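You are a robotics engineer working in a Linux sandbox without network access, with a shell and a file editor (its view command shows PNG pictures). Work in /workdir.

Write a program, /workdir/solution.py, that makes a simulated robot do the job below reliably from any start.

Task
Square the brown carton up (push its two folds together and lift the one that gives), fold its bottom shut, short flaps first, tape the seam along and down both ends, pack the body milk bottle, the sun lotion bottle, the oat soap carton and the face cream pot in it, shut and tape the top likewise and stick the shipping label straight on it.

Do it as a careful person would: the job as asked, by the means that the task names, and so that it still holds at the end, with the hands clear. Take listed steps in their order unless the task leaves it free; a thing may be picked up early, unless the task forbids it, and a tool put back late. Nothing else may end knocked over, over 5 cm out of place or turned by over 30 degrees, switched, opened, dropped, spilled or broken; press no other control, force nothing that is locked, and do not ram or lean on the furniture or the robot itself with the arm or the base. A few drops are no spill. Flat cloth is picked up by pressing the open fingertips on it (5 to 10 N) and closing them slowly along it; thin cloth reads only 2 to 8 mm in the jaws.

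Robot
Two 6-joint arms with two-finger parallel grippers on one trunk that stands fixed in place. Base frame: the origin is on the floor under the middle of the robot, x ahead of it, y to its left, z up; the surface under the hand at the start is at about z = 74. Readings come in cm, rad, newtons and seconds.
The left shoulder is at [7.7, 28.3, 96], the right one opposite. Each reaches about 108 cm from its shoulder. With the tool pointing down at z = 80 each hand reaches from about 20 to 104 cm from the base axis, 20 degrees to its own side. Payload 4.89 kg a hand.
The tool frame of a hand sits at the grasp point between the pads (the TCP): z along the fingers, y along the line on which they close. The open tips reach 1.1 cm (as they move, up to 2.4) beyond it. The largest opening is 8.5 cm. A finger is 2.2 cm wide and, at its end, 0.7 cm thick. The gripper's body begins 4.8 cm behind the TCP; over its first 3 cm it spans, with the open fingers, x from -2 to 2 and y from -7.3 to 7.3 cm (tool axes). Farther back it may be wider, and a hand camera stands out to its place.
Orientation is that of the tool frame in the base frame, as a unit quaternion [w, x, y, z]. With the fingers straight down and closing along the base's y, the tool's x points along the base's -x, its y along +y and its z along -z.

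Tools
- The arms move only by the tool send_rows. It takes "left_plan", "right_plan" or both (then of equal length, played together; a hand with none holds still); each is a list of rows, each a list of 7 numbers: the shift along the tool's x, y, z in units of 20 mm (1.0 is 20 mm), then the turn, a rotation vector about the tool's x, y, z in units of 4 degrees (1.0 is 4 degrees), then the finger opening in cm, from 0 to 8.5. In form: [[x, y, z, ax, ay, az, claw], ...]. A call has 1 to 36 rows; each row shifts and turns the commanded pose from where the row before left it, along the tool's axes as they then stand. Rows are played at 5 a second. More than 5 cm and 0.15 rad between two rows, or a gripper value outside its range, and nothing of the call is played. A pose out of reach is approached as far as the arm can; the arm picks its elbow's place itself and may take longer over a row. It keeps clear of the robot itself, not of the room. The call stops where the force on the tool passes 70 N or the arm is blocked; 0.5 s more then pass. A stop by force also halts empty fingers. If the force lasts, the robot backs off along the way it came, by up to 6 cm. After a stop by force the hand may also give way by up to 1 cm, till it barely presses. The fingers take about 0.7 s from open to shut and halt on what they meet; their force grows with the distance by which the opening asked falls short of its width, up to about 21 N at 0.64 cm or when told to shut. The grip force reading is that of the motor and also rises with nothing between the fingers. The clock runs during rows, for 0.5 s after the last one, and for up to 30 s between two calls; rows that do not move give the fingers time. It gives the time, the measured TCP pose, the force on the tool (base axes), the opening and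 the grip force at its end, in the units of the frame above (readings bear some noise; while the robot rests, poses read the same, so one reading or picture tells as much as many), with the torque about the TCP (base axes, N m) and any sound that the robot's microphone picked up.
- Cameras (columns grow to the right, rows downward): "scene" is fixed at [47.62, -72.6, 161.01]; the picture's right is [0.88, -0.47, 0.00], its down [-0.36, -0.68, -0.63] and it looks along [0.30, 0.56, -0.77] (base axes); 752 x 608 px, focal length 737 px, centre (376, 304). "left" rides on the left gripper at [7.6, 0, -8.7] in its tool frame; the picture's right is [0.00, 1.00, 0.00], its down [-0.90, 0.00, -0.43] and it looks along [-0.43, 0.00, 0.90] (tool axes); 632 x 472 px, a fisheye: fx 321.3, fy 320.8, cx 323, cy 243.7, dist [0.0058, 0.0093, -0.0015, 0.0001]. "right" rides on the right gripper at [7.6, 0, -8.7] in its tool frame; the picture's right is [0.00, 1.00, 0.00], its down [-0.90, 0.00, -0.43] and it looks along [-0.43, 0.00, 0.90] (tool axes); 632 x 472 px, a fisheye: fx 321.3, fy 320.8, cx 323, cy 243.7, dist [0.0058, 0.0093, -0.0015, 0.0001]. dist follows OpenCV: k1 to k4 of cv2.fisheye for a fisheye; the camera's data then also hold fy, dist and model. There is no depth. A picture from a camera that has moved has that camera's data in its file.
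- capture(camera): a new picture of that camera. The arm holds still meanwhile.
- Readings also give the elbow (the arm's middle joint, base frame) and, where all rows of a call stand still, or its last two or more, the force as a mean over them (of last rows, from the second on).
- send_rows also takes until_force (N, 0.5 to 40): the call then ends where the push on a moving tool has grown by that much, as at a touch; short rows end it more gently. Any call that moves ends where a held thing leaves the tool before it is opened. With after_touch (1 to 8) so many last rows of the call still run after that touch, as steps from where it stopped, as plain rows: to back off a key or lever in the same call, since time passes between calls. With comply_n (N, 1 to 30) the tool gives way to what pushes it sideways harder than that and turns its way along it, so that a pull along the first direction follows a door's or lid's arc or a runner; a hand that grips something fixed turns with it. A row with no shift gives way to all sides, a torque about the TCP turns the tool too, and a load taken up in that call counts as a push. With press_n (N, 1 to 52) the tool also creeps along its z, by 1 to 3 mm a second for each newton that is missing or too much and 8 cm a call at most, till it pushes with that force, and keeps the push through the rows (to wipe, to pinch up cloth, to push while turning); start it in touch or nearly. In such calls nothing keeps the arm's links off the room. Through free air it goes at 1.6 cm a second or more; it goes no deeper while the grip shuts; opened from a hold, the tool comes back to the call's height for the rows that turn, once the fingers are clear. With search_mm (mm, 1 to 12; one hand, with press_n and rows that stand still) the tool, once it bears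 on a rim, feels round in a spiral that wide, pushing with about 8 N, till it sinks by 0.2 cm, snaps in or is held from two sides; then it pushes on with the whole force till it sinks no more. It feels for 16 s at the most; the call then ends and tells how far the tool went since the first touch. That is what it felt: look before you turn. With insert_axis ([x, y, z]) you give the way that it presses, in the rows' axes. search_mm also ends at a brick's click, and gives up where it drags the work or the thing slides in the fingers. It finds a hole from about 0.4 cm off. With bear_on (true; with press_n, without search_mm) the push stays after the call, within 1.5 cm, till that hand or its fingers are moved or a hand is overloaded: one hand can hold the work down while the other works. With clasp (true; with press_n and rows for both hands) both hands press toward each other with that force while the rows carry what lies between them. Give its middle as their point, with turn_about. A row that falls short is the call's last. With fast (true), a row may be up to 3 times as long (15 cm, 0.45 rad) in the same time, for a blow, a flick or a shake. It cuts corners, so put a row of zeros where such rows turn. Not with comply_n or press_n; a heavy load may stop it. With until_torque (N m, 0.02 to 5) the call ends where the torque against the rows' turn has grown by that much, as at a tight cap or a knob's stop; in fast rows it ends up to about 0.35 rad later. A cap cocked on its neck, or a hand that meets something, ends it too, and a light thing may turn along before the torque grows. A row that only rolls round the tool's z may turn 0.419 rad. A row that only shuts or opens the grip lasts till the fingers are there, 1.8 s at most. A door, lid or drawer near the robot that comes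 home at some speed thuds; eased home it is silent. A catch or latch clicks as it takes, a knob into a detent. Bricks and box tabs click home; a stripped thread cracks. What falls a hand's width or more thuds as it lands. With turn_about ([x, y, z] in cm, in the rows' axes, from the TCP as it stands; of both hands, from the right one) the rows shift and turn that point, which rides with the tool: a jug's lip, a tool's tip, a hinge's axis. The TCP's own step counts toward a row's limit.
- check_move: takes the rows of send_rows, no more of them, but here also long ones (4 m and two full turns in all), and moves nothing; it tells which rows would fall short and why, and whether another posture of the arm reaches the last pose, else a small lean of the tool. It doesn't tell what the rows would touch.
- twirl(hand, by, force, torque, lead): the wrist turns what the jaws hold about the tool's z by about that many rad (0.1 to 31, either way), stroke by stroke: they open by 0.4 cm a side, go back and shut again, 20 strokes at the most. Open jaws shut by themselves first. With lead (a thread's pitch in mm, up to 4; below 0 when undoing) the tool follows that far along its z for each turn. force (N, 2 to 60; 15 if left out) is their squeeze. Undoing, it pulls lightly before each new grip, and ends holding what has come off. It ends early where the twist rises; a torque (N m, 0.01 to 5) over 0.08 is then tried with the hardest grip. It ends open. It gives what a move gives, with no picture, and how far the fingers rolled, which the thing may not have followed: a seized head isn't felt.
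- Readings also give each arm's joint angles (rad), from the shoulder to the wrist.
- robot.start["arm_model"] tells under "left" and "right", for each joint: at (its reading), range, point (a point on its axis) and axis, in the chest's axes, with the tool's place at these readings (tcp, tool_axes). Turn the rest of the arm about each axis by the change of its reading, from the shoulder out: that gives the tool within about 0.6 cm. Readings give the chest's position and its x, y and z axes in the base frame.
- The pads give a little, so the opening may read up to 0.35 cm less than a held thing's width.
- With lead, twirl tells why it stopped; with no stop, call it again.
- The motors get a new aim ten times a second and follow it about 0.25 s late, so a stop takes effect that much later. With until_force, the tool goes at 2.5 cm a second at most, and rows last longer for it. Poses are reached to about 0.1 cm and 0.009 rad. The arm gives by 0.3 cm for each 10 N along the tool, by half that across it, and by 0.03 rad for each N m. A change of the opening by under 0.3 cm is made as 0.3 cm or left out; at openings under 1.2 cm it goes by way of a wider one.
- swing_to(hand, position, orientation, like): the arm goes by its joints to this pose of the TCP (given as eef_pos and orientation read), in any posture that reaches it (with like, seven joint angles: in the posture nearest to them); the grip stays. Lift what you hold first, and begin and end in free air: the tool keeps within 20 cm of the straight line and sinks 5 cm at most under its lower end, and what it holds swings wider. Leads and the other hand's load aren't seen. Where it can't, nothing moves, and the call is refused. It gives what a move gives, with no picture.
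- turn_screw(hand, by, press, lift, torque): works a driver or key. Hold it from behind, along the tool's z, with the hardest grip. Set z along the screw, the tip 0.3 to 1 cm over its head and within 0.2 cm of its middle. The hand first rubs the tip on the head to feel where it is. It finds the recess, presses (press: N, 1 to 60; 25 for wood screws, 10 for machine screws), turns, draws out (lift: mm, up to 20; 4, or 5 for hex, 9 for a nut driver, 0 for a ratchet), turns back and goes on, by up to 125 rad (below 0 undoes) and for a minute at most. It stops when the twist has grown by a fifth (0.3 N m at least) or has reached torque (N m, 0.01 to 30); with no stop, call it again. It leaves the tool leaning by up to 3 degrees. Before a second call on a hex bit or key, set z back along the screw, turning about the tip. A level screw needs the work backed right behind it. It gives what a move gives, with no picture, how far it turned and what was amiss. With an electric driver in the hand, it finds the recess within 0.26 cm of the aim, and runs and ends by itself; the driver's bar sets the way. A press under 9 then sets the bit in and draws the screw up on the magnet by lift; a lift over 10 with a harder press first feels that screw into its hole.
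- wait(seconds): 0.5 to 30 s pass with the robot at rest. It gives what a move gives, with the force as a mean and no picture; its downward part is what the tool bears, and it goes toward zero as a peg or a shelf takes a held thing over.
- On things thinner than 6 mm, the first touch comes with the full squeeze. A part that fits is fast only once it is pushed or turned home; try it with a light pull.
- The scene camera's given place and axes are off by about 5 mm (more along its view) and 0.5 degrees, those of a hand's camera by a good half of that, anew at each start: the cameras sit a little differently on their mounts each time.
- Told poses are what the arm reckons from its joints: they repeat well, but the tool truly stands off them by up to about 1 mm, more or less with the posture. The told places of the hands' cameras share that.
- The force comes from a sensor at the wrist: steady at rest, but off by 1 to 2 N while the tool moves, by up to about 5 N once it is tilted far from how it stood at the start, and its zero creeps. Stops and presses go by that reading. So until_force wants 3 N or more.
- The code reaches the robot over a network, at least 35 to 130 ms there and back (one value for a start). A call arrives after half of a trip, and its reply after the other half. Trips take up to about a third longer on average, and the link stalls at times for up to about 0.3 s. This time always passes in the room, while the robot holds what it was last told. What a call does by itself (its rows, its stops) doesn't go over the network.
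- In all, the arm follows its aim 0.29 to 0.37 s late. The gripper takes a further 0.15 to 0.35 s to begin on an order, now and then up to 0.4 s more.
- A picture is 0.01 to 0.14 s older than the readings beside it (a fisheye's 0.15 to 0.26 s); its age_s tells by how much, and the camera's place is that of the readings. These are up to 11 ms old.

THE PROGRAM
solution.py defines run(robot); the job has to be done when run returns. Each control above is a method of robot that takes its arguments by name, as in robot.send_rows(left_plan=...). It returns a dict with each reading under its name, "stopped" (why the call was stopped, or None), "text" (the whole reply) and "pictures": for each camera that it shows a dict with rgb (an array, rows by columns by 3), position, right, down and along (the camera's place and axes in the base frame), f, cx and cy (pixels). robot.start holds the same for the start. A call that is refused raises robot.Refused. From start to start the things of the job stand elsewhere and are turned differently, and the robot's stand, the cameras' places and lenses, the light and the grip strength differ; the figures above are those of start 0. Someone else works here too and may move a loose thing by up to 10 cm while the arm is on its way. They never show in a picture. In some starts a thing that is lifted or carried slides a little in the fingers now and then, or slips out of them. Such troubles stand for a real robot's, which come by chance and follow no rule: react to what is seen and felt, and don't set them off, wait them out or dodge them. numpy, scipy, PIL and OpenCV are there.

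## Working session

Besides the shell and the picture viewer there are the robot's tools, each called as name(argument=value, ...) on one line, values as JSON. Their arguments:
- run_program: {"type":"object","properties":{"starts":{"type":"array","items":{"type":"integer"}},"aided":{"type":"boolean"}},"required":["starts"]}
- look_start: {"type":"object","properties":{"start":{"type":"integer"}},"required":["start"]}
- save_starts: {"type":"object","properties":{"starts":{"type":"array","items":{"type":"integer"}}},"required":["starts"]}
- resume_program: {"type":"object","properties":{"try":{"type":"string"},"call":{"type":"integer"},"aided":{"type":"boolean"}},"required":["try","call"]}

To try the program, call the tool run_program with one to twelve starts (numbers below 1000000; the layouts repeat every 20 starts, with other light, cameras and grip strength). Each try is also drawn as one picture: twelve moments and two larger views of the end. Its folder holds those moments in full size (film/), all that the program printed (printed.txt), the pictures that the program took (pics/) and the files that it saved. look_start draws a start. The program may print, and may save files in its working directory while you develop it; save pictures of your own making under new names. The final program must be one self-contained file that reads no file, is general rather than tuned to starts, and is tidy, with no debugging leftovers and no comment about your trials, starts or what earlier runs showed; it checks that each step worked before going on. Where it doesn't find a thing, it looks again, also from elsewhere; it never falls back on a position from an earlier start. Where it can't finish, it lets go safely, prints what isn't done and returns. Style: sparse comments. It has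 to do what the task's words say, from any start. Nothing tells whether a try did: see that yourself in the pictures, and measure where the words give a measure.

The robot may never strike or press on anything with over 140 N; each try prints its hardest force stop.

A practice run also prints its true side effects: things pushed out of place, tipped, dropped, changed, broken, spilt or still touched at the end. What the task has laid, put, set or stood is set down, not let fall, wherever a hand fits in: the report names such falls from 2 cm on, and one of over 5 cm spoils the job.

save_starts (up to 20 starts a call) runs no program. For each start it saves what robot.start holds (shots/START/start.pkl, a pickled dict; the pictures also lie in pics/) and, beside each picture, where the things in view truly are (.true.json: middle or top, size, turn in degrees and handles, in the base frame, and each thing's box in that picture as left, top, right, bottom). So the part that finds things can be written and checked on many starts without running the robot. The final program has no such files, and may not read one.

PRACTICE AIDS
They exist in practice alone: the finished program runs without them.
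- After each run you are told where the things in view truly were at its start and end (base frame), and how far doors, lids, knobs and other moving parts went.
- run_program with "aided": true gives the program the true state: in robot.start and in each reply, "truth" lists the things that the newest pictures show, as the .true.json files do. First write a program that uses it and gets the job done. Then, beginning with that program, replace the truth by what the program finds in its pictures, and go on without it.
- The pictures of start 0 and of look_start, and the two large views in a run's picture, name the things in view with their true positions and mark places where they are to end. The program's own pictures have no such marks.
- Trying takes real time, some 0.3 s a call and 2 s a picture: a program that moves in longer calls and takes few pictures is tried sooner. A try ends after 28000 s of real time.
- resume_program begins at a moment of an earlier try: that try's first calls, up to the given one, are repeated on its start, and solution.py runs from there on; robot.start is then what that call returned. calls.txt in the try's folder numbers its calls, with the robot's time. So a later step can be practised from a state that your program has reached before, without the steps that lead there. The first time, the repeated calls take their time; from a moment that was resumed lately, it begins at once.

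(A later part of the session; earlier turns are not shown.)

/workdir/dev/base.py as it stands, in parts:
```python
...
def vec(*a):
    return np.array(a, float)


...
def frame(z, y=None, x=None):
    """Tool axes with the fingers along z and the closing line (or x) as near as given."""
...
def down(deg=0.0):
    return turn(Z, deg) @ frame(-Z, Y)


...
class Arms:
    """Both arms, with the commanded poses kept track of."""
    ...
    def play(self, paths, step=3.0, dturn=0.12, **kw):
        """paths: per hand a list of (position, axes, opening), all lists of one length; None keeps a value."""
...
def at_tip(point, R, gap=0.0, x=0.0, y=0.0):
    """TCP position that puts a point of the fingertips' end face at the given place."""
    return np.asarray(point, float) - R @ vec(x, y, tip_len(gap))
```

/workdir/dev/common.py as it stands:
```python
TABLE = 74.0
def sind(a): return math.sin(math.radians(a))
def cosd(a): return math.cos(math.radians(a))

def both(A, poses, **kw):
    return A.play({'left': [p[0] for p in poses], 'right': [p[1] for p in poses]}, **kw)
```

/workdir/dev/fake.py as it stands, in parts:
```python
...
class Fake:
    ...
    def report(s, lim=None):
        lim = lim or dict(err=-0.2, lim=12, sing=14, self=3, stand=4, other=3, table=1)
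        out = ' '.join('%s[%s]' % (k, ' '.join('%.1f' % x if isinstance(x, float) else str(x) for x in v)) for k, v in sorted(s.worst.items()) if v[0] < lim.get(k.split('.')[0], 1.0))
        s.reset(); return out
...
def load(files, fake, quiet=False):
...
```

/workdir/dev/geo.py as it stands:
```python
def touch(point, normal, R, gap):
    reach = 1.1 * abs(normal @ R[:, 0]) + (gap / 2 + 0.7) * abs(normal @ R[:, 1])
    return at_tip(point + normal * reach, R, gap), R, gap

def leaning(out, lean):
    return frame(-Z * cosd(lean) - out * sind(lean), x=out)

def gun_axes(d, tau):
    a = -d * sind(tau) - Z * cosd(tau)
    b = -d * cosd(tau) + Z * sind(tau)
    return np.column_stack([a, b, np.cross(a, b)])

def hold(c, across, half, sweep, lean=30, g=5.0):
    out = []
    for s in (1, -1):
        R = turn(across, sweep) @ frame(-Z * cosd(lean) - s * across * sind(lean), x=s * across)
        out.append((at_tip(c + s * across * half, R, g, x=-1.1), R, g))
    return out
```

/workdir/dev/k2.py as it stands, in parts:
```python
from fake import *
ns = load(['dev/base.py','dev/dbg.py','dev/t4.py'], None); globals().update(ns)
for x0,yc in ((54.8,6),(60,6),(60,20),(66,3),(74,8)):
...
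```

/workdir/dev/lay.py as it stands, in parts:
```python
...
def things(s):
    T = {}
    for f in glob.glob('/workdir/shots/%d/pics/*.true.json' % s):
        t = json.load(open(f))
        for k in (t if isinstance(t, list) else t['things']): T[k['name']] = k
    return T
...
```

```bash
cd /workdir; cat dev/t20.py dev/t22.py dev/t23.py dev/t24.py; cat dev/dry.py dev/fake.py dev/last.sh
```

```text
def run(robot):
    A = Arms(robot)
    psi = 19; d = vec(-cosd(psi), sind(psi), 0); n = np.cross(d, Z); c = vec(61.35, -0.05, TABLE)
    Rp = frame(-Z, x=n); R = down(-125); w = 5.4; p = vec(68.3, 34, 0); q = c - n * 2.15
    T = lambda P, z, R, g: (at_tip(vec(P[0], P[1], z), R, w), R, g)
    A.play({'left': [T(p, 96, R, w + 2), T(p, 79, R, w + 2), T(p, 75.9, R, w + 2), T(p, 75.9, R, w - .7), T(p, 75.9, R, w - .7)]}); show(A, 'grip', ['left'])
    A.play({'left': [T(p, 95.5, R, w - .7), T(q, 95.5, Rp, w - .7), T(q, 80.5, Rp, w - .7)]})
    A.play({'left': [T(q, 78, Rp, w - .7)]}, step=0.3, until_force=3); show(A, 'down', ['left'])
    A.play({'left': [(None, None, w + 1.2)] * 2 + [T(q, 96, Rp, w + 1.2)]}); A.wait(); robot.capture(camera='left')
    H = 10.3
    def push(out, half, h, phi, r, lean, g, off=0.0):
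        P = []
        for o in (out, -out):
            nor = o * cosd(phi) + Z * sind(phi)
            P.append(touch(c + o * half + h * Z + r * (Z * cosd(phi) - o * sind(phi)) + nor * (0.18 + off), nor, leaning(o, lean), g))
        return P
    S = lambda phi, r=5.0, off=0.0: push(d, 11.18, H - 0.4, phi, r, 8, 0.0, off)
    a = S(0, 12, 1.2)
    both(A, [(a[0], (vec(68, -25, 102), down(80), 0)), a, S(0, 5, 1.2), S(0)]); show(A, 'outside')
    both(A, [S(p) for p in range(15, 91, 15)], step=1.2); show(A, 'short 90')
    for p in (110, 130, 140, 146):
        both(A, [S(p, 4.6)], step=0.8); show(A, 'short %d' % p)
    A.wait(10)
    both(A, [S(110, 4.6), S(85, 4.6), S(85, 4.6, 3)], step=1.2); show(A, 'short off')
    both(A, [S(85, 4.6, 11)]); show(A, 'short off')
    L = lambda phi, r=5.0, off=0.0: push(n, 7.68, H, phi, r, 28, 5.0, off)
    def under(m, z):
        return [(at_tip(c + o * m + (H + z) * Z, leaning(o, 28), 5.0, x=-1.1), leaning(o, 28), 5.0) for o in (n, -n)]
    both(A, [under(15.5, 11), under(15.5, 1.8)]); show(A, 'outside')
    both(A, [under(12.3, 2.3)], step=0.8); show(A, 'under')
    both(A, [L(-28, 3.9), L(-10, 4.5)], step=0.8); show(A, 'under')
    for ps in ((10, 20), (35, 50), (65, 80), (90,), (97,)):
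        both(A, [L(p) for p in ps], step=1.0); show(A, 'long %d' % ps[-1])
    A.wait(6); show(A, 'held')
    both(A, [L(p) for p in (75, 60, 45, 30)] + [L(30, 5, 3)], step=1.2); A.wait(); show(A, 'long off')
    robot.capture(camera='left'); T = truth(A.last); log(T['C'], T.get('C back wall'))
    Tg = turn(Y, -30) @ down(0); tp = vec(-20.3, 3.45, 0)
    A.play({'right': [(vec(55, -31, 104), Tg, 5)]}); A.wait(); robot.capture(camera='right'); log(truth(A.last).get('red tape gun'))
    A.wait()
def run(robot):
    A = Arms(robot)
    psi = 19; d = vec(-cosd(psi), sind(psi), 0); n = np.cross(d, Z); c = vec(62.0, -0.35, TABLE)
    both(A, [[(A.aim[h][0] + 8 * n * s, None, None) for h, s in (('left', 1), ('right', -1))]])
    H = 10.3
    def push(out, half, h, phi, r, lean, g, off=0.0):
        P = []
        for o in (out, -out):
            nor = o * cosd(phi) + Z * sind(phi)
            P.append(touch(c + o * half + h * Z + r * (Z * cosd(phi) - o * sind(phi)) + nor * (0.18 + off), nor, leaning(o, lean), g))
        return P
    S = lambda phi, r=5.0, off=0.0: push(d, 11.18, H - 0.4, phi, r, 8, 0.0, off)
    a = S(0, 12, 1.2)
    both(A, [(a[0], (vec(70, -15, 100), down(110), 0)), a, S(0, 5, 1.2), S(0)]); show(A, 'outside')
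    both(A, [S(p) for p in range(15, 91, 15)], step=1.2); show(A, 'short 90')
    for p in (130, 150):
        both(A, [S(p, 4.6)], step=0.8); show(A, 'short %d' % p)
    A.wait(14)
    both(A, [S(110, 4.6), S(85, 4.6), S(85, 4.6, 3)], step=1.2); show(A, 'short off')
    both(A, [S(85, 4.6, 11)]); show(A, 'short off')
    L = lambda phi, r=5.0, off=0.0: push(n, 7.68, H, phi, r, 28, 5.0, off)
    def under(m, z):
        return [(at_tip(c + o * m + (H + z) * Z, leaning(o, 10), 5.0, x=-1.1), leaning(o, 10), 5.0) for o in (n, -n)]
    both(A, [under(16, 11), under(16, 1.8)]); show(A, 'outside')
    both(A, [under(11.5, 2.3)], step=0.8); show(A, 'under')
    both(A, [under(8.5, 3.5), push(n, 7.68, H, 10, 4.5, 18, 5.0)], step=0.8); show(A, 'under')
    for ps in ((20,), (35, 50), (65, 80), (90, 97)):
        both(A, [L(p) for p in ps], step=1.0); show(A, 'long %d' % ps[-1])
    A.wait(6); show(A, 'held')
    both(A, [L(p) for p in (75, 60, 45, 30)] + [L(30, 5, 3)], step=1.2); A.wait(); show(A, 'long off')
    T = truth(A.last); c = np.array(T['C']['centre']) + 7.68 * n; c[2] = TABLE; H = 10.48; log(c)
    Tg = turn(Y, -30) @ down(0); tp = vec(-20.3, 3.45, 0)
    p = vec(70.85, -34.4, 76.9) + tp
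    R = leaning(d, 25)
    hold = lambda z, g, s=8.0: touch(c + d * s + (H + z) * Z, Z, R, g)
    both(A, [((A.aim['left'][0] + 8 * Z, None, None), (p + 25 * Z, Tg, 5)), (hold(12, 8.5), (p + 15 * Z, Tg, 5)), (hold(5.5, 8.5), (p + 8 * Z, Tg, 5))]); show(A, 'above')
    A.play({'left': [hold(2, 8), hold(0, 7)]}, step=1); show(A, 'hold')
    A.play({'left': [hold(-0.7, 7)]}, step=1); show(A, 'hold')
    A.play({'right': [(p, Tg, 5), (p, Tg, 0), (p, Tg, 0), (p, Tg, 0)]}); show(A, 'grip', ['right'], tq=True)
    A.by('right', 22 * Z, step=1.5); show(A, 'lift', ['right'], tq=True)
    G = gun_axes(d, 0); o = c - d * 15 + (H + 4) * Z
    A.go('right', o + G @ tp, G @ Tg); A.wait(); robot.capture(camera='left'); A.wait(); show(A, 'ready', tq=True)
    g = truth(A.last)['red tape gun']
    v = G.T @ (np.array(g['centre']) - g['handles'][0]); sag = math.degrees(math.atan2(-v[2], v[0]))
    G = G @ turn(Y, sag); Tg = G.T @ A.rot('right'); tp = G.T @ (A.pos('right') - g['handles'][0]) + vec(-23.35, 3.45, 0); log(sag, tp)
    def gp(s, z, tau):
        G = gun_axes(d, tau); return (c + d * s + (H + z) * Z + G @ tp, G @ Tg, 0)
    def mv(tag, *pts, **kw):
        A.play({'right': [gp(*p) for p in pts]}, **kw); F = A.force('right') - F0
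        show(A, tag + ' %s Fd %.1f Fn %.1f Fz %.1f' % (pts[-1], F @ d, F @ n, F[2]), [])
    F0 = A.force('right')
    mv('near', (-14.5, 0, 0), (-14.5, -6, 0))
    mv('press', (-11.0, -6, 0), step=0.4)
    mv('up', (-11.0, -3, 5), (-11.0, -0.3, 12), step=0.7)
    mv('corner', (-11.2, 0.7, 15), (-11.2, 1.1, 15), (-10.5, 1.1, 15), step=0.3)
    mv('top', (-9.5, 0.9, 15), (-4, 0.9, 20), step=0.8)
    R = leaning(n, 30)
    pin = lambda z: touch(c - d * 1 + n * 6 + (H + z) * Z, Z, R, 5.0)
    A.by('left', 4 * Z)
    A.play({'left': [(A.aim['left'][0] + n * 12, None, None), (pin(5)[0] + 7 * n, R, 5), pin(3)]})
    A.play({'left': [pin(0), pin(-0.3)]}, step=0.7); show(A, 'pin', ['left'])
    mv('top', (4, 0.8, 35), (10.5, 0.5, 55), step=0.9)
    mv('corner', (12.5, 0.5, 58), (13.2, 0, 60), (13.6, -1.5, 60), step=0.6)
    mv('in', (11.9, -1.5, 60), step=0.5)
    mv('down', (11.9, -6, 60), step=0.7)
    mv('off', (14.5, -6, 60), (16, -4, 55), (16, 8, 30), step=2)
    A.by('right', vec(10, -30, 5)); show(A, 'away')
    A.by('left', 14 * Z + 5 * n)
    gun_back(A)
    robot.capture(camera='left'); robot.capture(camera='scene'); A.wait()
    for k in ('label feeder', 'shipping label'): log(truth(A.last).get(k))
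def run(robot):
    A = Arms(robot)
    u = X; w = Y; end = vec(50.6, -44 - 3.8, 81.5) + u * 1.0; al = 25
    R = frame(w * cosd(al) - Z * sind(al), x=-u)
    P = lambda t, z, g: (at_tip(end + w * t + z * Z, R, 0), R, g)
    A.go('left', vec(60, 25, 105), down(0))
    A.play({'right': [(vec(52, -48, 100), down(0), 3), P(-3, 12, 3), P(-3, 1, 3)]}); A.wait(); show(A, 'front', ['right'])
    robot.capture(camera='right')
    A.play({'right': [P(1.8, -0.4, 3)]}, step=0.7); A.wait(); show(A, 'in', ['right']); robot.capture(camera='right')
    A.play({'right': [P(1.8, -0.1, 0)] * 2}); A.wait(); show(A, 'pinch', ['right'], tq=True); robot.capture(camera='right'); log(truth(A.wait()).get('shipping label'))
    for t, z in ((1.8, 1), (1.8, 2.5), (1.8, 5), (0, 10)):
        A.play({'right': [P(t, z, 0)]}, step=0.5); A.wait(); show(A, 'lift', ['right'], tq=True); robot.capture(camera='right'); log(truth(A.wait()).get('shipping label'))
    robot.capture(camera='scene'); A.wait()
def run(robot):
    A = Arms(robot); A.gap['right'] = 0.0
    psi = 17; d = vec(-cosd(psi), sind(psi), 0); n = np.cross(d, Z); c = vec(62.05, -2.35, TABLE + 10.48)
    al = 3
    R = frame(n * cosd(al) - Z * sind(al), x=d)
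    L = c - n * 3.6
    g = L + d * 4.7 - n * 2.0
    P = lambda t, z, gap: (at_tip(g + n * t + z * Z, R, 0), R, gap)
    def lab(tag):
        robot.capture(camera='left'); r = A.wait(); t = truth(r).get('shipping label'); show(A, tag)
        if t: v = np.array(t['centre']) - c; log('   s %.1f n %.1f z %.2f' % (v @ d, v @ n, v[2]), {k: x for k, x in t.items() if k not in ('name', 'size', 'centre', 'box')})
    Rl = leaning(n, 20)
    pin = lambda s, m, z, gap=5.0: touch(L + d * s + n * m + z * Z, Z, Rl, gap)
    A.play({'right': [(A.aim['right'][0] + 5 * Z, None, 0), P(-8, 14, 0), P(0, 6, 0)]})
    A.play({'left': [(pin(0, 10, 14)), pin(0, 4, 8)]}); lab('above')
    A.play({'right': [P(0, 3, 0)]}, step=0.6); lab('3')
    A.play({'right': [P(0, 1.8, 0)]}, step=0.4); lab('1.8')
    A.play({'right': [P(0, 1.0, 0)]}, step=0.3); lab('1.0')
    A.play({'left': [pin(-1, 2.8, 2)]}); A.play({'left': [pin(-1, 2.8, -0.1)]}, step=0.4); lab('pin')
    A.play({'right': [P(0, 1.3, 0.6), P(0, 1.6, 1.3), P(0, 1.6, 1.3), P(0, 1.6, 1.3)]}); lab('open')
    A.play({'right': [P(-4, 1.6, 1.3)]}, step=0.5); lab('back')
    A.play({'left': [pin(0, 2.8, 5)]}, step=1); lab('up')
    A.play({'left': [pin(0, 0, 1), pin(0, 0, -0.4)]}, step=0.7); lab('press')
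    A.play({'left': [pin(0, 0, 8)]}, step=1); lab('up')
    robot.capture(camera='scene'); A.wait()
import sys; sys.path.insert(0,'/workdir/dev')
from fake import *
ns = load(['solution.py'], None)
ns['truth'] = lambda r: {'C': {'centre': [54.8, 0, 74.2], 'name': 'x'}}
ns['run'](Fake(36))
import sys; sys.path.insert(0, '/workdir/dev')
from kin import *
class Fake:
    class Refused(Exception): pass
    def __init__(s, edge=36, q=None):
        s.q = q or {h: ARM[h].q0.copy() for h in ARM}
        s.g = {h: 8.5 for h in ARM}; s.cmd = {h: ARM[h].fk(s.q[h])[:2] for h in ARM}
        s.t = 0; s.edge = edge; s.extra = {}; s.boxes = {}
        s.reset(); s.start = s.reply()
    def reset(s): s.worst = {}
    def note(s, k, v):
        if k not in s.worst or v[0] < s.worst[k][0]: s.worst[k] = v
    def report(s, lim=None):
        lim = lim or dict(err=-0.2, lim=12, sing=14, self=3, stand=4, other=3, table=1)
        out = ' '.join('%s[%s]' % (k, ' '.join('%.1f' % x if isinstance(x, float) else str(x) for x in v)) for k, v in sorted(s.worst.items()) if v[0] < lim.get(k.split('.')[0], 1.0))
        s.reset(); return out
    def reply(s):
        r = {'stopped': None, 'clock': s.t, 'pictures': {}, 'text': ''}
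        for h in ARM:
            p, R = ARM[h].fk(s.q[h])[:2]; x, y, z, w = Rot.from_matrix(R).as_quat()
            r.update({h + '_eef_pos': list(p), h + '_orientation': [w, x, y, z], h + '_contact_force': [0, 0, 0], h + '_ft_torque': [0, 0, 0], h + '_finger_gap': s.g[h], h + '_grip_force': 0,
                      h + '_joint angles': list(np.insert(s.q[h], 2, 0))})
        return r
    def check(s):
        S = {}
        for h in ARM:
            S[h] = ARM[h].spheres(s.q[h], s.g[h])
            if h in s.extra:
                p, R = ARM[h].fk(s.q[h])[:2]; E = s.extra[h].copy(); E[:, :3] = p + E[:, :3] @ R.T; S[h] = np.vstack([S[h], E])
            k = '.' + h[0]; M = S[h][S[h][:, 4] >= 3]
            s.note('lim' + k, margin(h, s.q[h])); s.note('sing' + k, (math.degrees(min(abs(s.q[h][4]), math.pi - abs(s.q[h][4]))),))
            s.note('self' + k, self_dist(S[h]))
            s.note('stand' + k, box_dist(M, np.array([2, 0, 75.75]), np.eye(3), np.array([14, 55, 4])))
            s.note('table' + k, box_dist(M[M[:, 4] != 10], np.array([s.edge + 40, 0, 72]), np.eye(3), np.array([40, 80, 2])))
            for n, b in s.boxes.items(): s.note(n + k, box_dist(M[M[:, 4] != 10], *b))
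        s.note('other', dist(S['left'], S['right']))
    def send_rows(s, left_plan=None, right_plan=None, **kw):
        P = {h: p for h, p in (('left', left_plan), ('right', right_plan)) if p}
        n = len(next(iter(P.values()))); assert n <= 36
        for i in range(n):
            for h in P:
                r = np.array(P[h][i], float); p, R = s.cmd[h]
                assert np.linalg.norm(r[:3]) * 2 <= 5 and np.linalg.norm(r[3:6]) * 4 <= math.degrees(0.15 if np.abs(r[3:5]).max() > 1e-6 else .419), r
                s.cmd[h] = (p + R @ r[:3] * 2, R @ Rot.from_rotvec(np.radians(r[3:6] * 4)).as_matrix()); s.g[h] = r[6]
                s.q[h], e = ARM[h].ik(s.q[h], *s.cmd[h]); s.note('err.' + h[0], (-e,))
            if i % 2 == 0 or i == n - 1: s.check()
        s.t += 0.2 * n + 0.8
        return s.reply()
    def wait(s, seconds): s.t += seconds + 0.6; return s.reply()
    def capture(s, camera): return {'pictures': {}, 'stopped': None}
def load(files, fake, quiet=False):
    ns = {}
    import os; os.chdir('/tmp')
    for f in files: exec(compile(open('/workdir/' + f).read(), f, 'exec'), ns)
    def show(A, tag='', *a, **k):
        r = A.robot.report()
        if r or not quiet: print('  %s: %s' % (tag, r))
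    ns['show'] = show; ns['log'] = lambda *a: None
    return ns
d=$(ls -d runs/* | tail -1); echo $d; cut -c1-${W:-260} $d/log.txt | tail -n ${N:-80}
f=$(ls $d/pics/*.png | grep -v '/000_' | tail -n ${K:-12}); [ -n "$f" ] && python3 dev/mont.py view/a.png ${C:-4} ${S:-480} $f
```

```bash
cd /workdir; cat dev/kin.py dev/cam.py dev/mont.py dev/lay.py; ls runs; ls shots/8 shots/8/pics
```

```text
import pickle, math, numpy as np
from scipy.spatial.transform import Rotation as Rot
_S = pickle.load(open('/workdir/shots/0/start.pkl', 'rb'))
IDX = [0, 1, 3, 4, 5, 6]
def rod(a, t):
    K = np.array([[0, -a[2], a[1]], [a[2], 0, -a[0]], [-a[1], a[0], 0]])
    return np.eye(3) + math.sin(t) * K + (1 - math.cos(t)) * K @ K
class Arm:
    def __init__(s, h):
        m = _S['arm_model'][h]
        s.h = h
        s.q0 = np.array(m['at'])[IDX]; s.lim = np.array(m['range'])[IDX]
        s.P = np.array(m['point'])[IDX] + [0, 0, 96]; s.A = np.array(m['axis'])[IDX]
        s.A /= np.linalg.norm(s.A, axis=1)[:, None]
        s.p = np.array(m['tcp']) + [0, 0, 96]; s.R = Rot.from_matrix(np.array(m['tool_axes']).T).as_matrix()
    def fk(s, q):
        R = np.eye(3); t = np.zeros(3); P = []; A = []
        for i in range(6):
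            P.append(R @ s.P[i] + t); A.append(R @ s.A[i])
            M = rod(s.A[i], q[i] - s.q0[i])
            t = t + R @ (s.P[i] - M @ s.P[i]); R = R @ M
        return R @ s.p + t, R @ s.R, np.array(P), np.array(A)
    def ik(s, q, p, R, it=12):
        q = q.copy()
        for _ in range(it):
            a, B, P, A = s.fk(q)
            e = np.r_[p - a, 20 * Rot.from_matrix(R @ B.T).as_rotvec()]
            if np.abs(e).max() < 0.01: break
            J = np.vstack([np.cross(A, a - P).T, 20 * A.T])
            q += np.clip(J.T @ np.linalg.solve(J @ J.T + 0.3 * np.eye(6), e), -0.4, 0.4)
        return q, np.abs(e).max()
    def follow(s, q, p1, R1, n=None):
        p0, R0, _, _ = s.fk(q)
        w = Rot.from_matrix(R0.T @ R1).as_rotvec()
        n = n or max(1, int(max(np.linalg.norm(p1 - p0) / 5, np.linalg.norm(w) / 0.2)) + 1)
        out = []
        for k in range(1, n + 1):
            q, e = s.ik(q, p0 + (p1 - p0) * k / n, R0 @ Rot.from_rotvec(w * k / n).as_matrix())
            out.append((q, e))
        return out
    def spheres(s, q, gap=0.0):
        p, R, P, A = s.fk(q)
        S = []
        def cap(a, b, r, name):
            n = max(2, int(np.linalg.norm(b - a) / (0.7 * r)) + 1)
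            for t in np.linspace(0, 1, n): S.append((*(a + (b - a) * t), r, name))
        inw = P[1] - P[0]; inw[2] = 0; inw /= np.linalg.norm(inw)
        cap(P[0] - [0, 0, 16], P[0] + [0, 0, 2], 6.2, 0); cap(P[0], P[1] + inw * 2, 6.2, 0)
        cap(P[1], P[2] + inw * 13.1, 5.5, 1); cap(P[2] + inw * 15, P[2], 6.0, 2)
        cap(P[2], P[3], 4.3, 3); cap(P[3] - inw * 2, P[4], 4.1, 4)
        w3 = p - R[:, 2] * 24.2
        u = (w3 - P[4]) / np.linalg.norm(w3 - P[4])
        cap(P[4] - u * 2, w3, 4.1, 5)
        cap(w3 - R[:, 2] * 4, p - R[:, 2] * 12, 3.9, 6)
        T = lambda x, y, h: p + R @ np.array([x, y, -h])
        cap(T(-4.2, 0, 9.3), T(-4.2, 0, 11), 2.0, 7); cap(T(8.1, -0.7, 9.8), T(8.1, 0.7, 9.8), 2.0, 8); cap(T(4, 0, 12), T(7, 0, 10.5), 0.9, 8)
        cap(T(0, -1, 7), T(0, 1, 7), 2.3, 9)
        tl = np.interp(gap, [0, 2, 4, 6, 7.5, 8.5], [2.45, 2.42, 2.22, 1.87, 1.47, 1.12])
        for sg in (-1, 1):
            for x in (-0.6, 0.6): cap(T(x, sg * (gap / 2 + 0.4), 0.5 - tl), T(x, sg * (gap / 2 + 0.6), 3.8 - tl), 0.55, 10)
            cap(T(0, sg * (gap / 2 + 1.0), 4.6 - tl), T(0, sg * (gap / 2 + 2.1), 5.3 - tl), 1.3, 9)
            cap(T(0, sg * (gap / 2 + 2.1), 5.3 - tl), T(0, sg * (5.2 + gap * 0.08), 6.8 + gap * 0.24), 1.3, 9)
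        return np.array(S)
NAMES = 'base upper elbow fore w1 w2 body box cam link finger gun'.split()
ARM = {h: Arm(h) for h in ('left', 'right')}
def dist(S, T):
    D = np.linalg.norm(S[:, None, :3] - T[None, :, :3], axis=2) - S[:, None, 3] - T[None, :, 3]
    i, j = np.unravel_index(D.argmin(), D.shape)
    return D[i, j], NAMES[int(S[i, 4])], NAMES[int(T[j, 4])]
def self_dist(S):
    a = dist(S[S[:, 4] >= 6], S[S[:, 4] <= 3]); b = dist(S[(S[:, 4] >= 4) & (S[:, 4] <= 5)], S[S[:, 4] <= 1])
    return min(a, b)
def box_dist(S, c, R, half):
    L = np.abs((S[:, :3] - c) @ R) - half
    d = np.linalg.norm(np.maximum(L, 0), axis=1) + np.minimum(L.max(1), 0) - S[:, 3]
    i = d.argmin()
    return d[i], NAMES[int(S[i, 4])]
def margin(h, q):
    m = np.minimum(q - ARM[h].lim[:, 0], ARM[h].lim[:, 1] - q)
    return math.degrees(m.min()), int(m.argmin()) + 1
if __name__ == '__main__':
    s = pickle.load(open('/workdir/shots/5/start.pkl', 'rb'))
    for h in ARM:
        p, R, P, A = ARM[h].fk(np.array(s[h + '_joint angles'])[IDX]); print(p, s[h + '_eef_pos'], P[2], s[h + '_elbow'])
import json, numpy as np, cv2
from PIL import Image
def load(path):
    c = json.load(open(path.replace('.png', '.json')))
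    c = {k: (np.array(v, float) if isinstance(v, list) else v) for k, v in c.items()}
    c['rgb'] = np.array(Image.open(path).convert('RGB'))
    return c
def project(c, P):
    d = np.asarray(P, float) - c['position']
    x, y, z = d @ c['right'], d @ c['down'], d @ c['along']
    if c.get('model') == 'fisheye':
        r = np.hypot(x, y) + 1e-9
        t = np.arctan2(r, z); k = c['dist']
        s = t * (1 + k[0]*t**2 + k[1]*t**4 + k[2]*t**6 + k[3]*t**8) / r
        return np.stack([c['cx'] + c['f']*x*s, c['cy'] + c['fy']*y*s], -1)
    return np.stack([c['cx'] + c['f']*x/z, c['cy'] + c['f']*y/z], -1)
def ray(c, uv):
    uv = np.asarray(uv, float)
    x = (uv[..., 0]-c['cx'])/c['f']; y = (uv[..., 1]-c['cy'])/c.get('fy', c['f'])
    if c.get('model') == 'fisheye':
        r = np.hypot(x, y)+1e-12; t = r.copy(); k = c['dist']
        for _ in range(8): t = r/(1 + k[0]*t**2 + k[1]*t**4 + k[2]*t**6 + k[3]*t**8)
        x, y, z = x/r*np.sin(t), y/r*np.sin(t), np.cos(t)
    else: z = np.ones_like(x)
    d = x[..., None]*c['right'] + y[..., None]*c['down'] + z[..., None]*c['along']
    return d/np.linalg.norm(d, axis=-1, keepdims=True)
def plane(c, o, u, v, ur, vr, ppc, grid=1):
    us = np.arange(ur[0], ur[1], 1/ppc); vs = np.arange(vr[1], vr[0], -1/ppc)
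    P = np.array(o,float) + us[None,:,None]*np.array(u,float) + vs[:,None,None]*np.array(v,float)
    m = project(c, P).astype(np.float32)
    im = cv2.remap(c['rgb'], m[...,0], m[...,1], cv2.INTER_CUBIC)
    if grid:
        ov = im.copy()
        for a in np.arange(np.ceil(ur[0]/grid)*grid, ur[1], grid):
            x = int(round((a-ur[0])*ppc)); cv2.line(ov,(x,0),(x,im.shape[0]),(0,255,255),1); cv2.putText(im,'%g'%a,(x+2,12),0,0.4,(255,255,0))
        for a in np.arange(np.ceil(vr[0]/grid)*grid, vr[1], grid):
            y = int(round((vr[1]-a)*ppc)); cv2.line(ov,(0,y),(im.shape[1],y),(0,255,255),1); cv2.putText(im,'%g'%a,(2,y-2),0,0.4,(255,255,0))
        im = cv2.addWeighted(im,0.8,ov,0.2,0)
    return im
def tri(obs):
    A = np.zeros((3,3)); b = np.zeros(3)
    for c, uv in obs:
        d = ray(c, uv); M = np.eye(3)-np.outer(d,d); A += M; b += M@c['position']
    return np.linalg.solve(A,b)
import sys
from PIL import Image, ImageDraw
def mont(files,out,cols=3,w=640,labels=None):
    ims=[Image.open(f).convert('RGB') if isinstance(f,str) else f for f in files]
    h=int(w*ims[0].height/ims[0].width)
    rows=(len(ims)+cols-1)//cols
    M=Image.new('RGB',(cols*w,rows*h))
    for i,im in enumerate(ims):
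        im=im.resize((w,h),Image.LANCZOS)
        ImageDraw.Draw(im).text((4,4),labels[i] if labels else str(files[i])[-28:],fill=(255,255,0))
        M.paste(im,((i%cols)*w,(i//cols)*h))
    M.save(out)
if __name__=='__main__':
    mont(sys.argv[4:],sys.argv[1],int(sys.argv[2]),int(sys.argv[3]))
import json, glob, numpy as np, math
def things(s):
    T = {}
    for f in glob.glob('/workdir/shots/%d/pics/*.true.json' % s):
        t = json.load(open(f))
        for k in (t if isinstance(t, list) else t['things']): T[k['name']] = k
    return T
def rect(c, w, h, yaw):
    a = math.radians(yaw); u = np.array([math.cos(a), math.sin(a)]); v = np.array([-u[1], u[0]])
    return np.array([np.array(c[:2]) + i * w / 2 * u + j * h / 2 * v for i, j in ((-1, -1), (1, -1), (1, 1), (-1, 1))])
if __name__ == '__main__':
    import cv2
    S = 3.0; im = np.full((4 * 240, 5 * 400, 3), 255, np.uint8)
    for s in range(20):
        T = things(s); o = np.array([s % 5 * 400, s // 5 * 240])
        px = lambda P: (o + np.stack([200 - np.array(P)[..., 1] * S, 240 - (np.array(P)[..., 0] - 30) * S], -1)).astype(np.int32)
        def poly(P, col): cv2.polylines(im, [px(P)], True, col, 1, cv2.LINE_AA)
        for x in (40, 60, 80, 100): poly([[x, -65], [x, 65]], (225, 225, 225))
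        for y in (-40, -20, 0, 20, 40): poly([[32, y], [108, y]], (225, 225, 225))
        for n, col in (('yellow kit tray', (0, 170, 200)), ('shipping label', (0, 0, 0)), ('oat soap carton', (0, 160, 0)), ('face cream pot', (200, 0, 0))):
            if n in T: t = T[n]; poly(rect(t['centre'], *t['size'][:2], t['yaw']), col)
        if 'red tape gun' in T:
            t = T['red tape gun']; a = math.radians(t['yaw']); u = np.array([math.cos(a), math.sin(a)]); v = np.array([-u[1], u[0]]); c = np.array(t['centre'][:2])
            poly(rect(c - 9.2 * u - 1.75 * v, 12.6, 2.2, t['yaw']), (0, 0, 220)); cv2.circle(im, tuple(px(c + 3.4 * u + .7 * v)), int(5.4 * S), (0, 0, 220)); cv2.circle(im, tuple(px(c + 13.95 * u - 5.2 * v)), 4, (0, 0, 220))
        if 'brown carton' in T:
            t = T['brown carton']; a = math.radians(t['yaw']); u = np.array([math.cos(a), math.sin(a)])
            poly(rect(np.array(t['centre'][:2]) + 7.5 * u, 37, 25.3, t['yaw']), (40, 90, 150))
        if 'leaflet' in T: t = T['leaflet']; poly(rect(t['centre'], *t['size'][:2], t['yaw']), (120, 120, 120))
        cv2.putText(im, str(s), tuple(o + [5, 20]), 0, .6, (0, 0, 0))
    cv2.imwrite('/workdir/view/b.png', im)
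    print(things(8).get('leaflet'))
002_start8
003_start8
004_start8
005_start8
006_start8
007_start8
008_start8
009_start8
010_start8
011_start8
012_start8
013_start8
014_start8
015_start8
016_start8
017_start8
018_start8
019_start8
020_start8
021_start8
022_start8
023_start8
024_start8
025_start8
026_start8
027_start8
028_start8
029_start8
shots/8:
pics
start.pkl

shots/8/pics:
000_left.json
000_left.png
000_left.true.json
000_right.json
000_right.png
000_right.true.json
000_scene.json
000_scene.png
000_scene.true.json
```

View /workdir/shots/8/pics/000_scene.png

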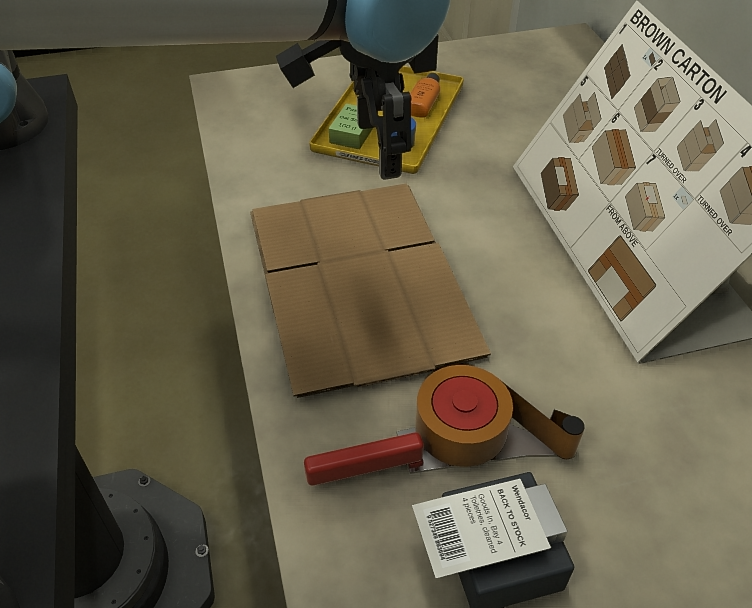

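```bash
cd /workdir; cat runs/028_start8/log.txt | cut -c1-330; ls runs/028_start8/pics | tail -20; tail -25 runs/028_start8/calls.txt | cut -c1-150; cat runs/029_start8/log.txt | cut -c1-330; python3 dev/mont.py view/a.png 3 560 $(ls runs/028_start8/pics/*.png | grep -v '/000_' | tail -9)
```

```text
488 front: r(51.6 -53.0 83.6) F(1.5 0.6 -0.2) g3.0 Wr88 Ft90 Bt90 Lt90 Rt90 C(59.8 -9.7 79.2)163/90 
492 in: r(51.6 -48.3 82.1) F(1.3 0.4 -0.4) g3.0 Wr88 Bb90 Rb90 Ft90 Bt90 Lt90 Rt90 C(59.8 -9.7 79.2)163/90 
495 pinch: r(51.6 -48.1 82.7) F(-1.0 5.7 13.4) T[0.48, -0.35, 0.03] g0.0 Wr88 Bb90 Rb90 Ft90 Bt90 Lt90 Rt90 C(59.8 -9.7 79.2)163/90 
{'name': 'shipping label', 'centre': [56.3, -44.0, 82.0], 'size': [7.6, 11.4, 0.0], 'yaw': -90.0, 'tilt': 0, 'foot_top_z': [81.5, 82.6]}
499 lift: r(51.6 -48.3 83.5) F(1.2 0.6 -0.5) T[0.04, 0.03, 0.14] g0.0 Wr88 Bb90 Rb90 Ft90 Bt90 Lt90 Rt90 C(59.8 -9.7 79.2)163/90 
{'name': 'shipping label', 'centre': [56.3, -44.2, 82.4], 'size': [7.6, 11.4, 0.0], 'yaw': -90.0, 'tilt': 10, 'foot_top_z': [81.4, 83.3]}
502 lift: r(51.6 -48.2 85.0) F(1.1 0.5 -0.7) T[0.05, 0.01, 0.11] g0.0 Wr88 Bb90 Rb90 Ft90 Bt90 Lt90 Rt90 C(59.8 -9.7 79.2)163/90 
{'name': 'shipping label', 'centre': [56.3, -44.4, 83.1], 'size': [7.6, 11.4, 0.0], 'yaw': -90.0, 'tilt': 25, 'foot_top_z': [81.4, 84.8]}
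507 lift: r(51.7 -48.2 87.5) F(1.6 0.7 -0.9) T[0.06, 0.05, 0.18] g0.0 Wr88 Bb90 Rb90 Ft90 Bt90 Lt90 Rt90 C(59.8 -9.7 79.2)163/90 
{'name': 'shipping label', 'centre': [56.2, -45.0, 84.6], 'size': [7.6, 11.4, 0.0], 'yaw': -89.0, 'tilt': 35, 'foot_top_z': [81.6, 87.5]}
512 lift: r(51.6 -50.1 92.5) F(1.2 0.5 -0.6) T[0.05, 0.02, 0.12] g0.0 Wr88 Bb90 Rb90 Ft90 Bt90 Lt90 Rt90 C(59.8 -9.7 79.2)163/90 
{'name': 'shipping label', 'centre': [56.1, -46.8, 89.6], 'size': [7.6, 11.4, 0.0], 'yaw': -89.0, 'tilt': 35, 'foot_top_z': [86.6, 92.5]}
237_right.json
237_right.png
241_right.json
241_right.png
244_right.json
244_right.png
248_right.json
248_right.png
252_right.json
252_right.png
256_right.json
256_right.png
260_right.json
260_right.png
262_scene.json
262_scene.png
189 490.6 s send_rows
190 491.7 s wait
191 491.8 s capture
192 493.7 s send_rows
193 494.8 s wait
194 495.0 s capture
195 496.1 s wait
196 497.5 s send_rows
197 498.6 s wait
198 498.8 s capture
199 499.9 s wait
200 501.3 s send_rows
201 502.4 s wait
202 502.6 s capture
203 503.7 s wait
204 505.5 s send_rows
205 506.6 s wait
206 506.8 s capture
207 507.9 s wait
208 510.9 s send_rows
209 512.0 s wait
210 512.1 s capture
211 513.3 s wait
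212 513.4 s capture
213 514.5 s wait
525 above: l(62.5 -1.4 94.9) F(0.9 0.4 0.8) g5.0 r(52.8 -16.9 98.5) F(1.5 -0.1 -0.2) g0.0 W88 Fb90 Ft90 Bt90 Lt90 Rt90 C(59.8 -9.7 79.2)163/90 
   s 0.1 n -12.6 z 12.32 {'yaw': -106.0, 'tilt': 22, 'foot_top_z': [94.6, 98.9]}
531 3: l(62.5 -1.4 94.9) F(0.2 -0.4 -0.2) g5.0 r(54.6 -11.7 92.5) F(1.8 0.1 -0.4) g0.0 W88 Fb90 Ft90 Bt90 Lt90 Rt90 C(59.8 -9.7 79.2)163/90 ['hardest press of base, trunk or arm so f:67 N']
   s -0.2 n -7.2 z 6.32 {'yaw': -107.0, 'tilt': 21, 'foot_top_z': [88.7, 92.9]}
536 1.8: l(62.5 -1.4 94.9) F(0.5 0.0 0.6) g5.0 r(55.0 -10.2 90.5) F(1.7 -0.0 -0.4) g0.0 W88 Fb90 Ft90 Bt90 Lt90 Rt90 C(59.8 -9.7 79.2)163/90 ['hardest press of base, trunk or arm so f:75 N']
   s -0.1 n -5.7 z 4.32 {'yaw': -107.0, 'tilt': 21, 'foot_top_z': [86.7, 90.9]}
540 1.0: l(62.5 -1.4 94.9) F(-0.2 -0.1 0.2) g5.0 r(55.1 -9.9 90.6) F(1.5 0.4 -0.2) g0.0 W88 Fb90 Ft90 Bt90 Lt90 Rt90 C(59.8 -9.7 79.2)163/90 ['hardest press of base, trunk or arm so f:75 N']
   s -0.2 n -5.3 z 4.52 {'yaw': -107.0, 'tilt': 21, 'foot_top_z': [86.9, 91.0]}
545 pin: l(63.1 -2.8 86.8) F(0.0 0.5 0.8) g5.0 r(55.1 -9.9 90.6) F(1.6 0.3 -0.2) g0.0 W88 Fb90 Ft90 Bt90 Lt90 Rt90 C(59.8 -9.7 79.2)163/90 ['hardest press of base, trunk or arm so f:75 N']
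   s -0.2 n -5.3 z 4.42 {'yaw': -107.0, 'tilt': 21, 'foot_top_z': [86.8, 91.0]}
548 open: l(63.1 -2.8 86.8) F(0.1 0.1 0.9) g5.0 r(55.1 -9.5 90.6) F(2.0 0.2 -0.5) g1.3 W88 Fb90 Ft90 Bt90 Lt90 Rt90 C(59.8 -9.7 79.2)163/90 ['hardest press of base, trunk or arm so f:75 N']
   s -0.1 n -5.5 z 3.62 {'yaw': -109.0, 'tilt': 30, 'foot_top_z': [85.5, 90.8]}
552 back: l(63.1 -2.8 86.8) F(0.2 -0.1 0.3) g5.0 r(54.6 -10.4 90.5) F(1.9 0.1 -0.4) g1.3 W88 Fb90 Ft90 Bt90 Lt90 Rt90 C(59.8 -9.7 79.2)163/90 ['hardest press of base, trunk or arm so f:76 N']
   s 0.1 n -6.5 z 3.62 {'yaw': -109.0, 'tilt': 30, 'foot_top_z': [85.5, 90.8]}
555 up: l(62.1 -2.5 91.9) F(0.7 0.3 0.5) g5.0 r(54.6 -10.4 90.5) F(1.9 0.2 -0.4) g1.3 W88 Fb90 Ft90 Bt90 Lt90 Rt90 C(59.8 -9.7 79.2)163/90 ['hardest press of base, trunk or arm so f:76 N']
   s 0.1 n -6.4 z 3.62 {'yaw': -108.0, 'tilt': 30, 'foot_top_z': [85.5, 90.8]}
559 press: l(61.4 -5.2 86.8) F(-0.3 0.7 6.2) g5.0 r(54.6 -10.4 90.6) F(1.9 0.2 -0.4) g1.3 W88 Fb90 Ft90 Bt90 Lt90 Rt90 C(59.8 -9.7 79.2)163/90 ['hardest press of base, trunk or arm so f:76 N']
   s 0.1 n -7.2 z 3.52 {'yaw': -110.0, 'tilt': 58, 'foot_top_z': [84.5, 91.5]}
563 up: l(61.3 -5.1 94.9) F(0.4 -0.1 0.6) g5.0 r(54.6 -10.4 90.5) F(1.8 0.2 -0.4) g1.3 W88 Fb90 Ft90 Bt90 Lt90 Rt90 C(59.8 -9.7 79.2)163/90 ['hardest press of base, trunk or arm so f:76 N']
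   s 0.0 n -6.9 z 3.42 {'yaw': -107.0, 'tilt': 53, 'foot_top_z': [84.5, 91.3]}
```

View /workdir/view/a.png

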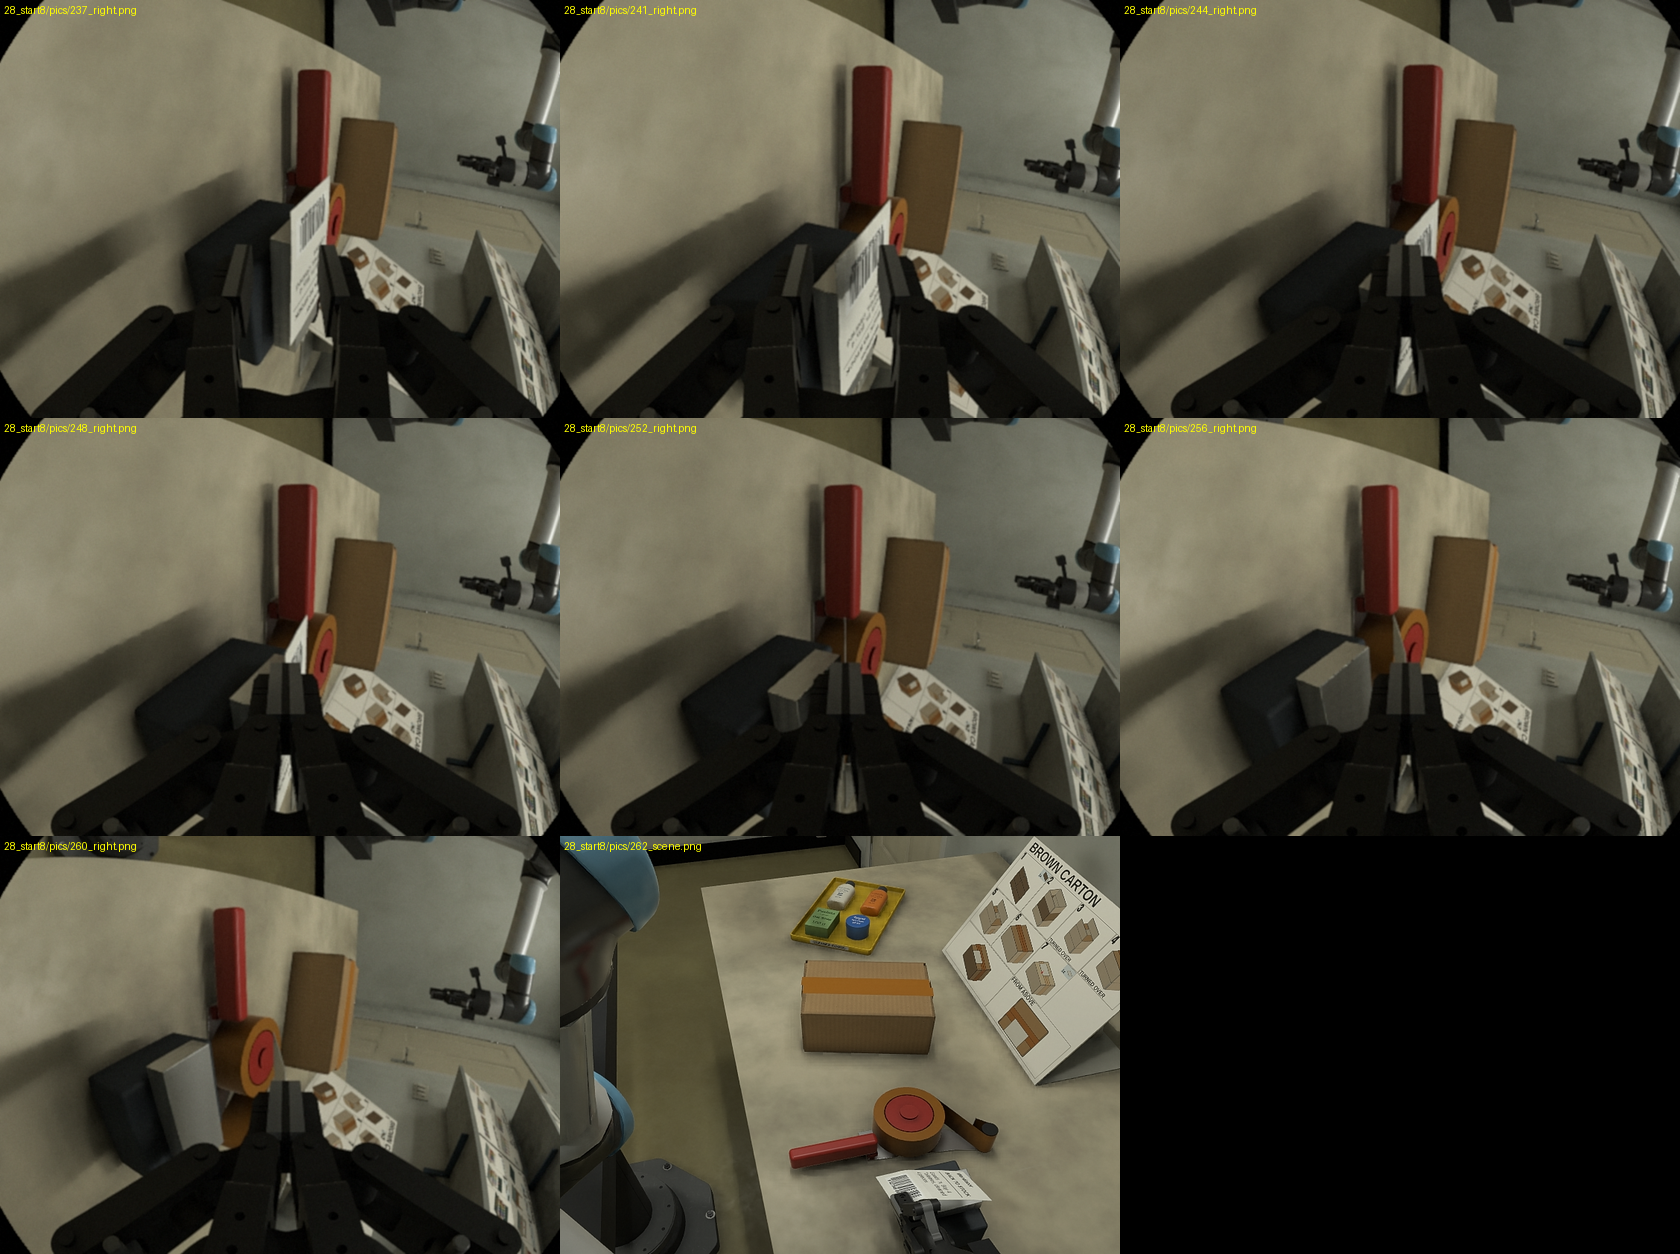

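```bash
cd /workdir; cat > dev/k3.py <<'E'
import sys; sys.path.insert(0,'/workdir/dev')
from fake import *
from lay import things
ns = load(['dev/base.py','dev/common.py','dev/geo.py'], None); globals().update({k:v for k,v in ns.items() if not k.startswith('__')})
for s in range(20):
    T = things(s)
    if 'shipping label' not in T: print(s,'no label'); continue
    t = T['shipping label']; a = t['yaw']+90; u = vec(cosd(a), sind(a), 0); w = np.cross(Z,u)
    end = np.array(t['centre']) - 5.7*u
    out=[]
    for al in (30,40,50):
      for side in (1,-1):
        F = Fake(36); A = Arms(F)
        R = frame(u*cosd(al)-Z*sind(al), x=side*w)
        A.play({'right':[(vec(60,-40,105), down(-90*side+a*0), 3), (at_tip(end+12*Z,R,0),R,3)]})
        A.play({'right':[(at_tip(end-2*u,R,0),R,3),(at_tip(end+1.8*u,R,0),R,3)]})
        out.append('%d/%d:%s'%(al,side,F.report()))
    print(s, np.round(end,1), round(a), ' | '.join(out))
E
python3 dev/k3.py
```

```text
0 [ 68.2 -50.1  81.5] 28 30/1: | 30/-1: | 40/1: | 40/-1: | 50/1: | 50/-1:
1 [ 55.3 -49.7  81.5] 12 30/1:lim.r[7.8 3] self.r[2.1 body fore] | 30/-1:lim.r[7.8 3] self.r[2.1 body fore] | 40/1:lim.r[9.4 3] | 40/-1:lim.r[9.4 3] | 50/1: | 50/-1:
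2 [ 49.3 -43.7  81.5] -2 30/1:lim.r[-23.4 4] self.r[-6.6 body upper] stand.r[2.7 w2] | 30/-1:lim.r[-23.4 4] self.r[-6.6 body upper] stand.r[2.7 w2] | 40/1:lim.r[-3.3 3] self.r[-4.1 body upper] | 40/-1:lim.r[-3.3 3] self.r[-4.1 body upper] | 50/1:lim.r[0.2 3] self.r[0.3 w2 upper] | 50/-1:lim.r[0.2 3] self.r[0.3 w2 upper]
3 [ 54.5 -32.5  81.5] -5 30/1:lim.r[8.8 4] self.r[1.6 body upper] | 30/-1:lim.r[8.8 4] self.r[1.6 body upper] | 40/1:lim.r[11.2 3] | 40/-1:lim.r[11.2 3] | 50/1: | 50/-1:
4 [ 54.4 -43.8  81.5] 4 30/1:lim.r[4.2 3] self.r[-0.2 body upper] stand.r[3.2 fore] | 30/-1:lim.r[4.2 3] self.r[-0.2 body upper] stand.r[3.2 fore] | 40/1:lim.r[5.6 3] self.r[2.8 body fore] | 40/-1:lim.r[5.6 3] self.r[2.8 body fore] | 50/1:lim.r[9.0 3] | 50/-1:lim.r[9.0 3]
5 [ 58.  -36.7  81.5] -25 30/1: | 30/-1: | 40/1: | 40/-1: | 50/1: | 50/-1:
6 [ 56.6 -51.6  81.5] 7 30/1:lim.r[10.3 3] self.r[1.9 body fore] | 30/-1:lim.r[10.3 3] self.r[1.9 body fore] | 40/1:lim.r[11.7 3] | 40/-1:lim.r[11.7 3] | 50/1: | 50/-1:
7 [ 62.1 -55.1  81.5] 20 30/1: | 30/-1: | 40/1: | 40/-1: | 50/1: | 50/-1:
8 [ 50.6 -44.   81.5] 0 30/1:lim.r[-12.5 4] self.r[-5.3 body upper] stand.r[2.8 fore] | 30/-1:lim.r[-12.4 4] self.r[-5.3 body upper] stand.r[2.8 fore] | 40/1:lim.r[-1.1 3] self.r[-1.9 body upper] | 40/-1:lim.r[-1.1 3] self.r[-1.9 body upper] | 50/1:lim.r[2.4 3] self.r[1.7 w2 upper] | 50/-1:lim.r[2.4 3] self.r[1.7 w2 upper]
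9 [ 52.  -43.7  81.5] -11 30/1:lim.r[-7.0 4] self.r[-3.5 body upper] stand.r[2.3 fore] | 30/-1:lim.r[-6.9 4] self.r[-3.5 body upper] stand.r[2.3 fore] | 40/1:lim.r[3.7 3] self.r[-0.3 body upper] | 40/-1:lim.r[3.7 3] self.r[-0.3 body upper] | 50/1:lim.r[6.2 3] | 50/-1:lim.r[6.2 3]
10 [ 72.4 -43.9  81.5] -29 30/1: | 30/-1: | 40/1: | 40/-1: | 50/1: | 50/-1:
11 [ 59.3 -41.8  81.5] -21 30/1: | 30/-1: | 40/1: | 40/-1: | 50/1: | 50/-1:
12 [ 64.4 -44.7  81.5] -20 30/1: | 30/-1: | 40/1: | 40/-1: | 50/1: | 50/-1:
13 [ 61.2 -48.1  81.5] -2 30/1:self.r[2.7 body fore] | 30/-1:self.r[2.7 body fore] | 40/1: | 40/-1: | 50/1: | 50/-1:
14 [ 59.3 -40.7  81.5] -37 30/1: | 30/-1: | 40/1: | 40/-1: | 50/1: | 50/-1:
15 [ 55.9 -30.5  81.5] -18 30/1: | 30/-1: | 40/1: | 40/-1: | 50/1: | 50/-1:
16 [ 51.9 -44.4  81.5] -30 30/1:lim.r[9.7 3] self.r[1.8 body upper] | 30/-1:lim.r[9.7 3] self.r[1.8 body upper] | 40/1:lim.r[9.7 3] | 40/-1:lim.r[9.7 3] | 50/1:lim.r[10.8 3] | 50/-1:lim.r[10.8 3]
17 [ 60.2 -33.3  81.5] -12 30/1: | 30/-1: | 40/1: | 40/-1: | 50/1: | 50/-1:
18 [ 50.6 -44.   81.5] 0 30/1:lim.r[-12.5 4] self.r[-5.3 body upper] stand.r[2.8 fore] | 30/-1:lim.r[-12.4 4] self.r[-5.3 body upper] stand.r[2.8 fore] | 40/1:lim.r[-1.1 3] self.r[-1.9 body upper] | 40/-1:lim.r[-1.1 3] self.r[-1.9 body upper] | 50/1:lim.r[2.4 3] self.r[1.7 w2 upper] | 50/-1:lim.r[2.4 3] self.r[1.7 w2 upper]
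19 [ 50.6 -44.   81.5] 0 30/1:lim.r[-12.5 4] self.r[-5.3 body upper] stand.r[2.8 fore] | 30/-1:lim.r[-12.4 4] self.r[-5.3 body upper] stand.r[2.8 fore] | 40/1:lim.r[-1.1 3] self.r[-1.9 body upper] | 40/-1:lim.r[-1.1 3] self.r[-1.9 body upper] | 50/1:lim.r[2.4 3] self.r[1.7 w2 upper] | 50/-1:lim.r[2.4 3] self.r[1.7 w2 upper]
```

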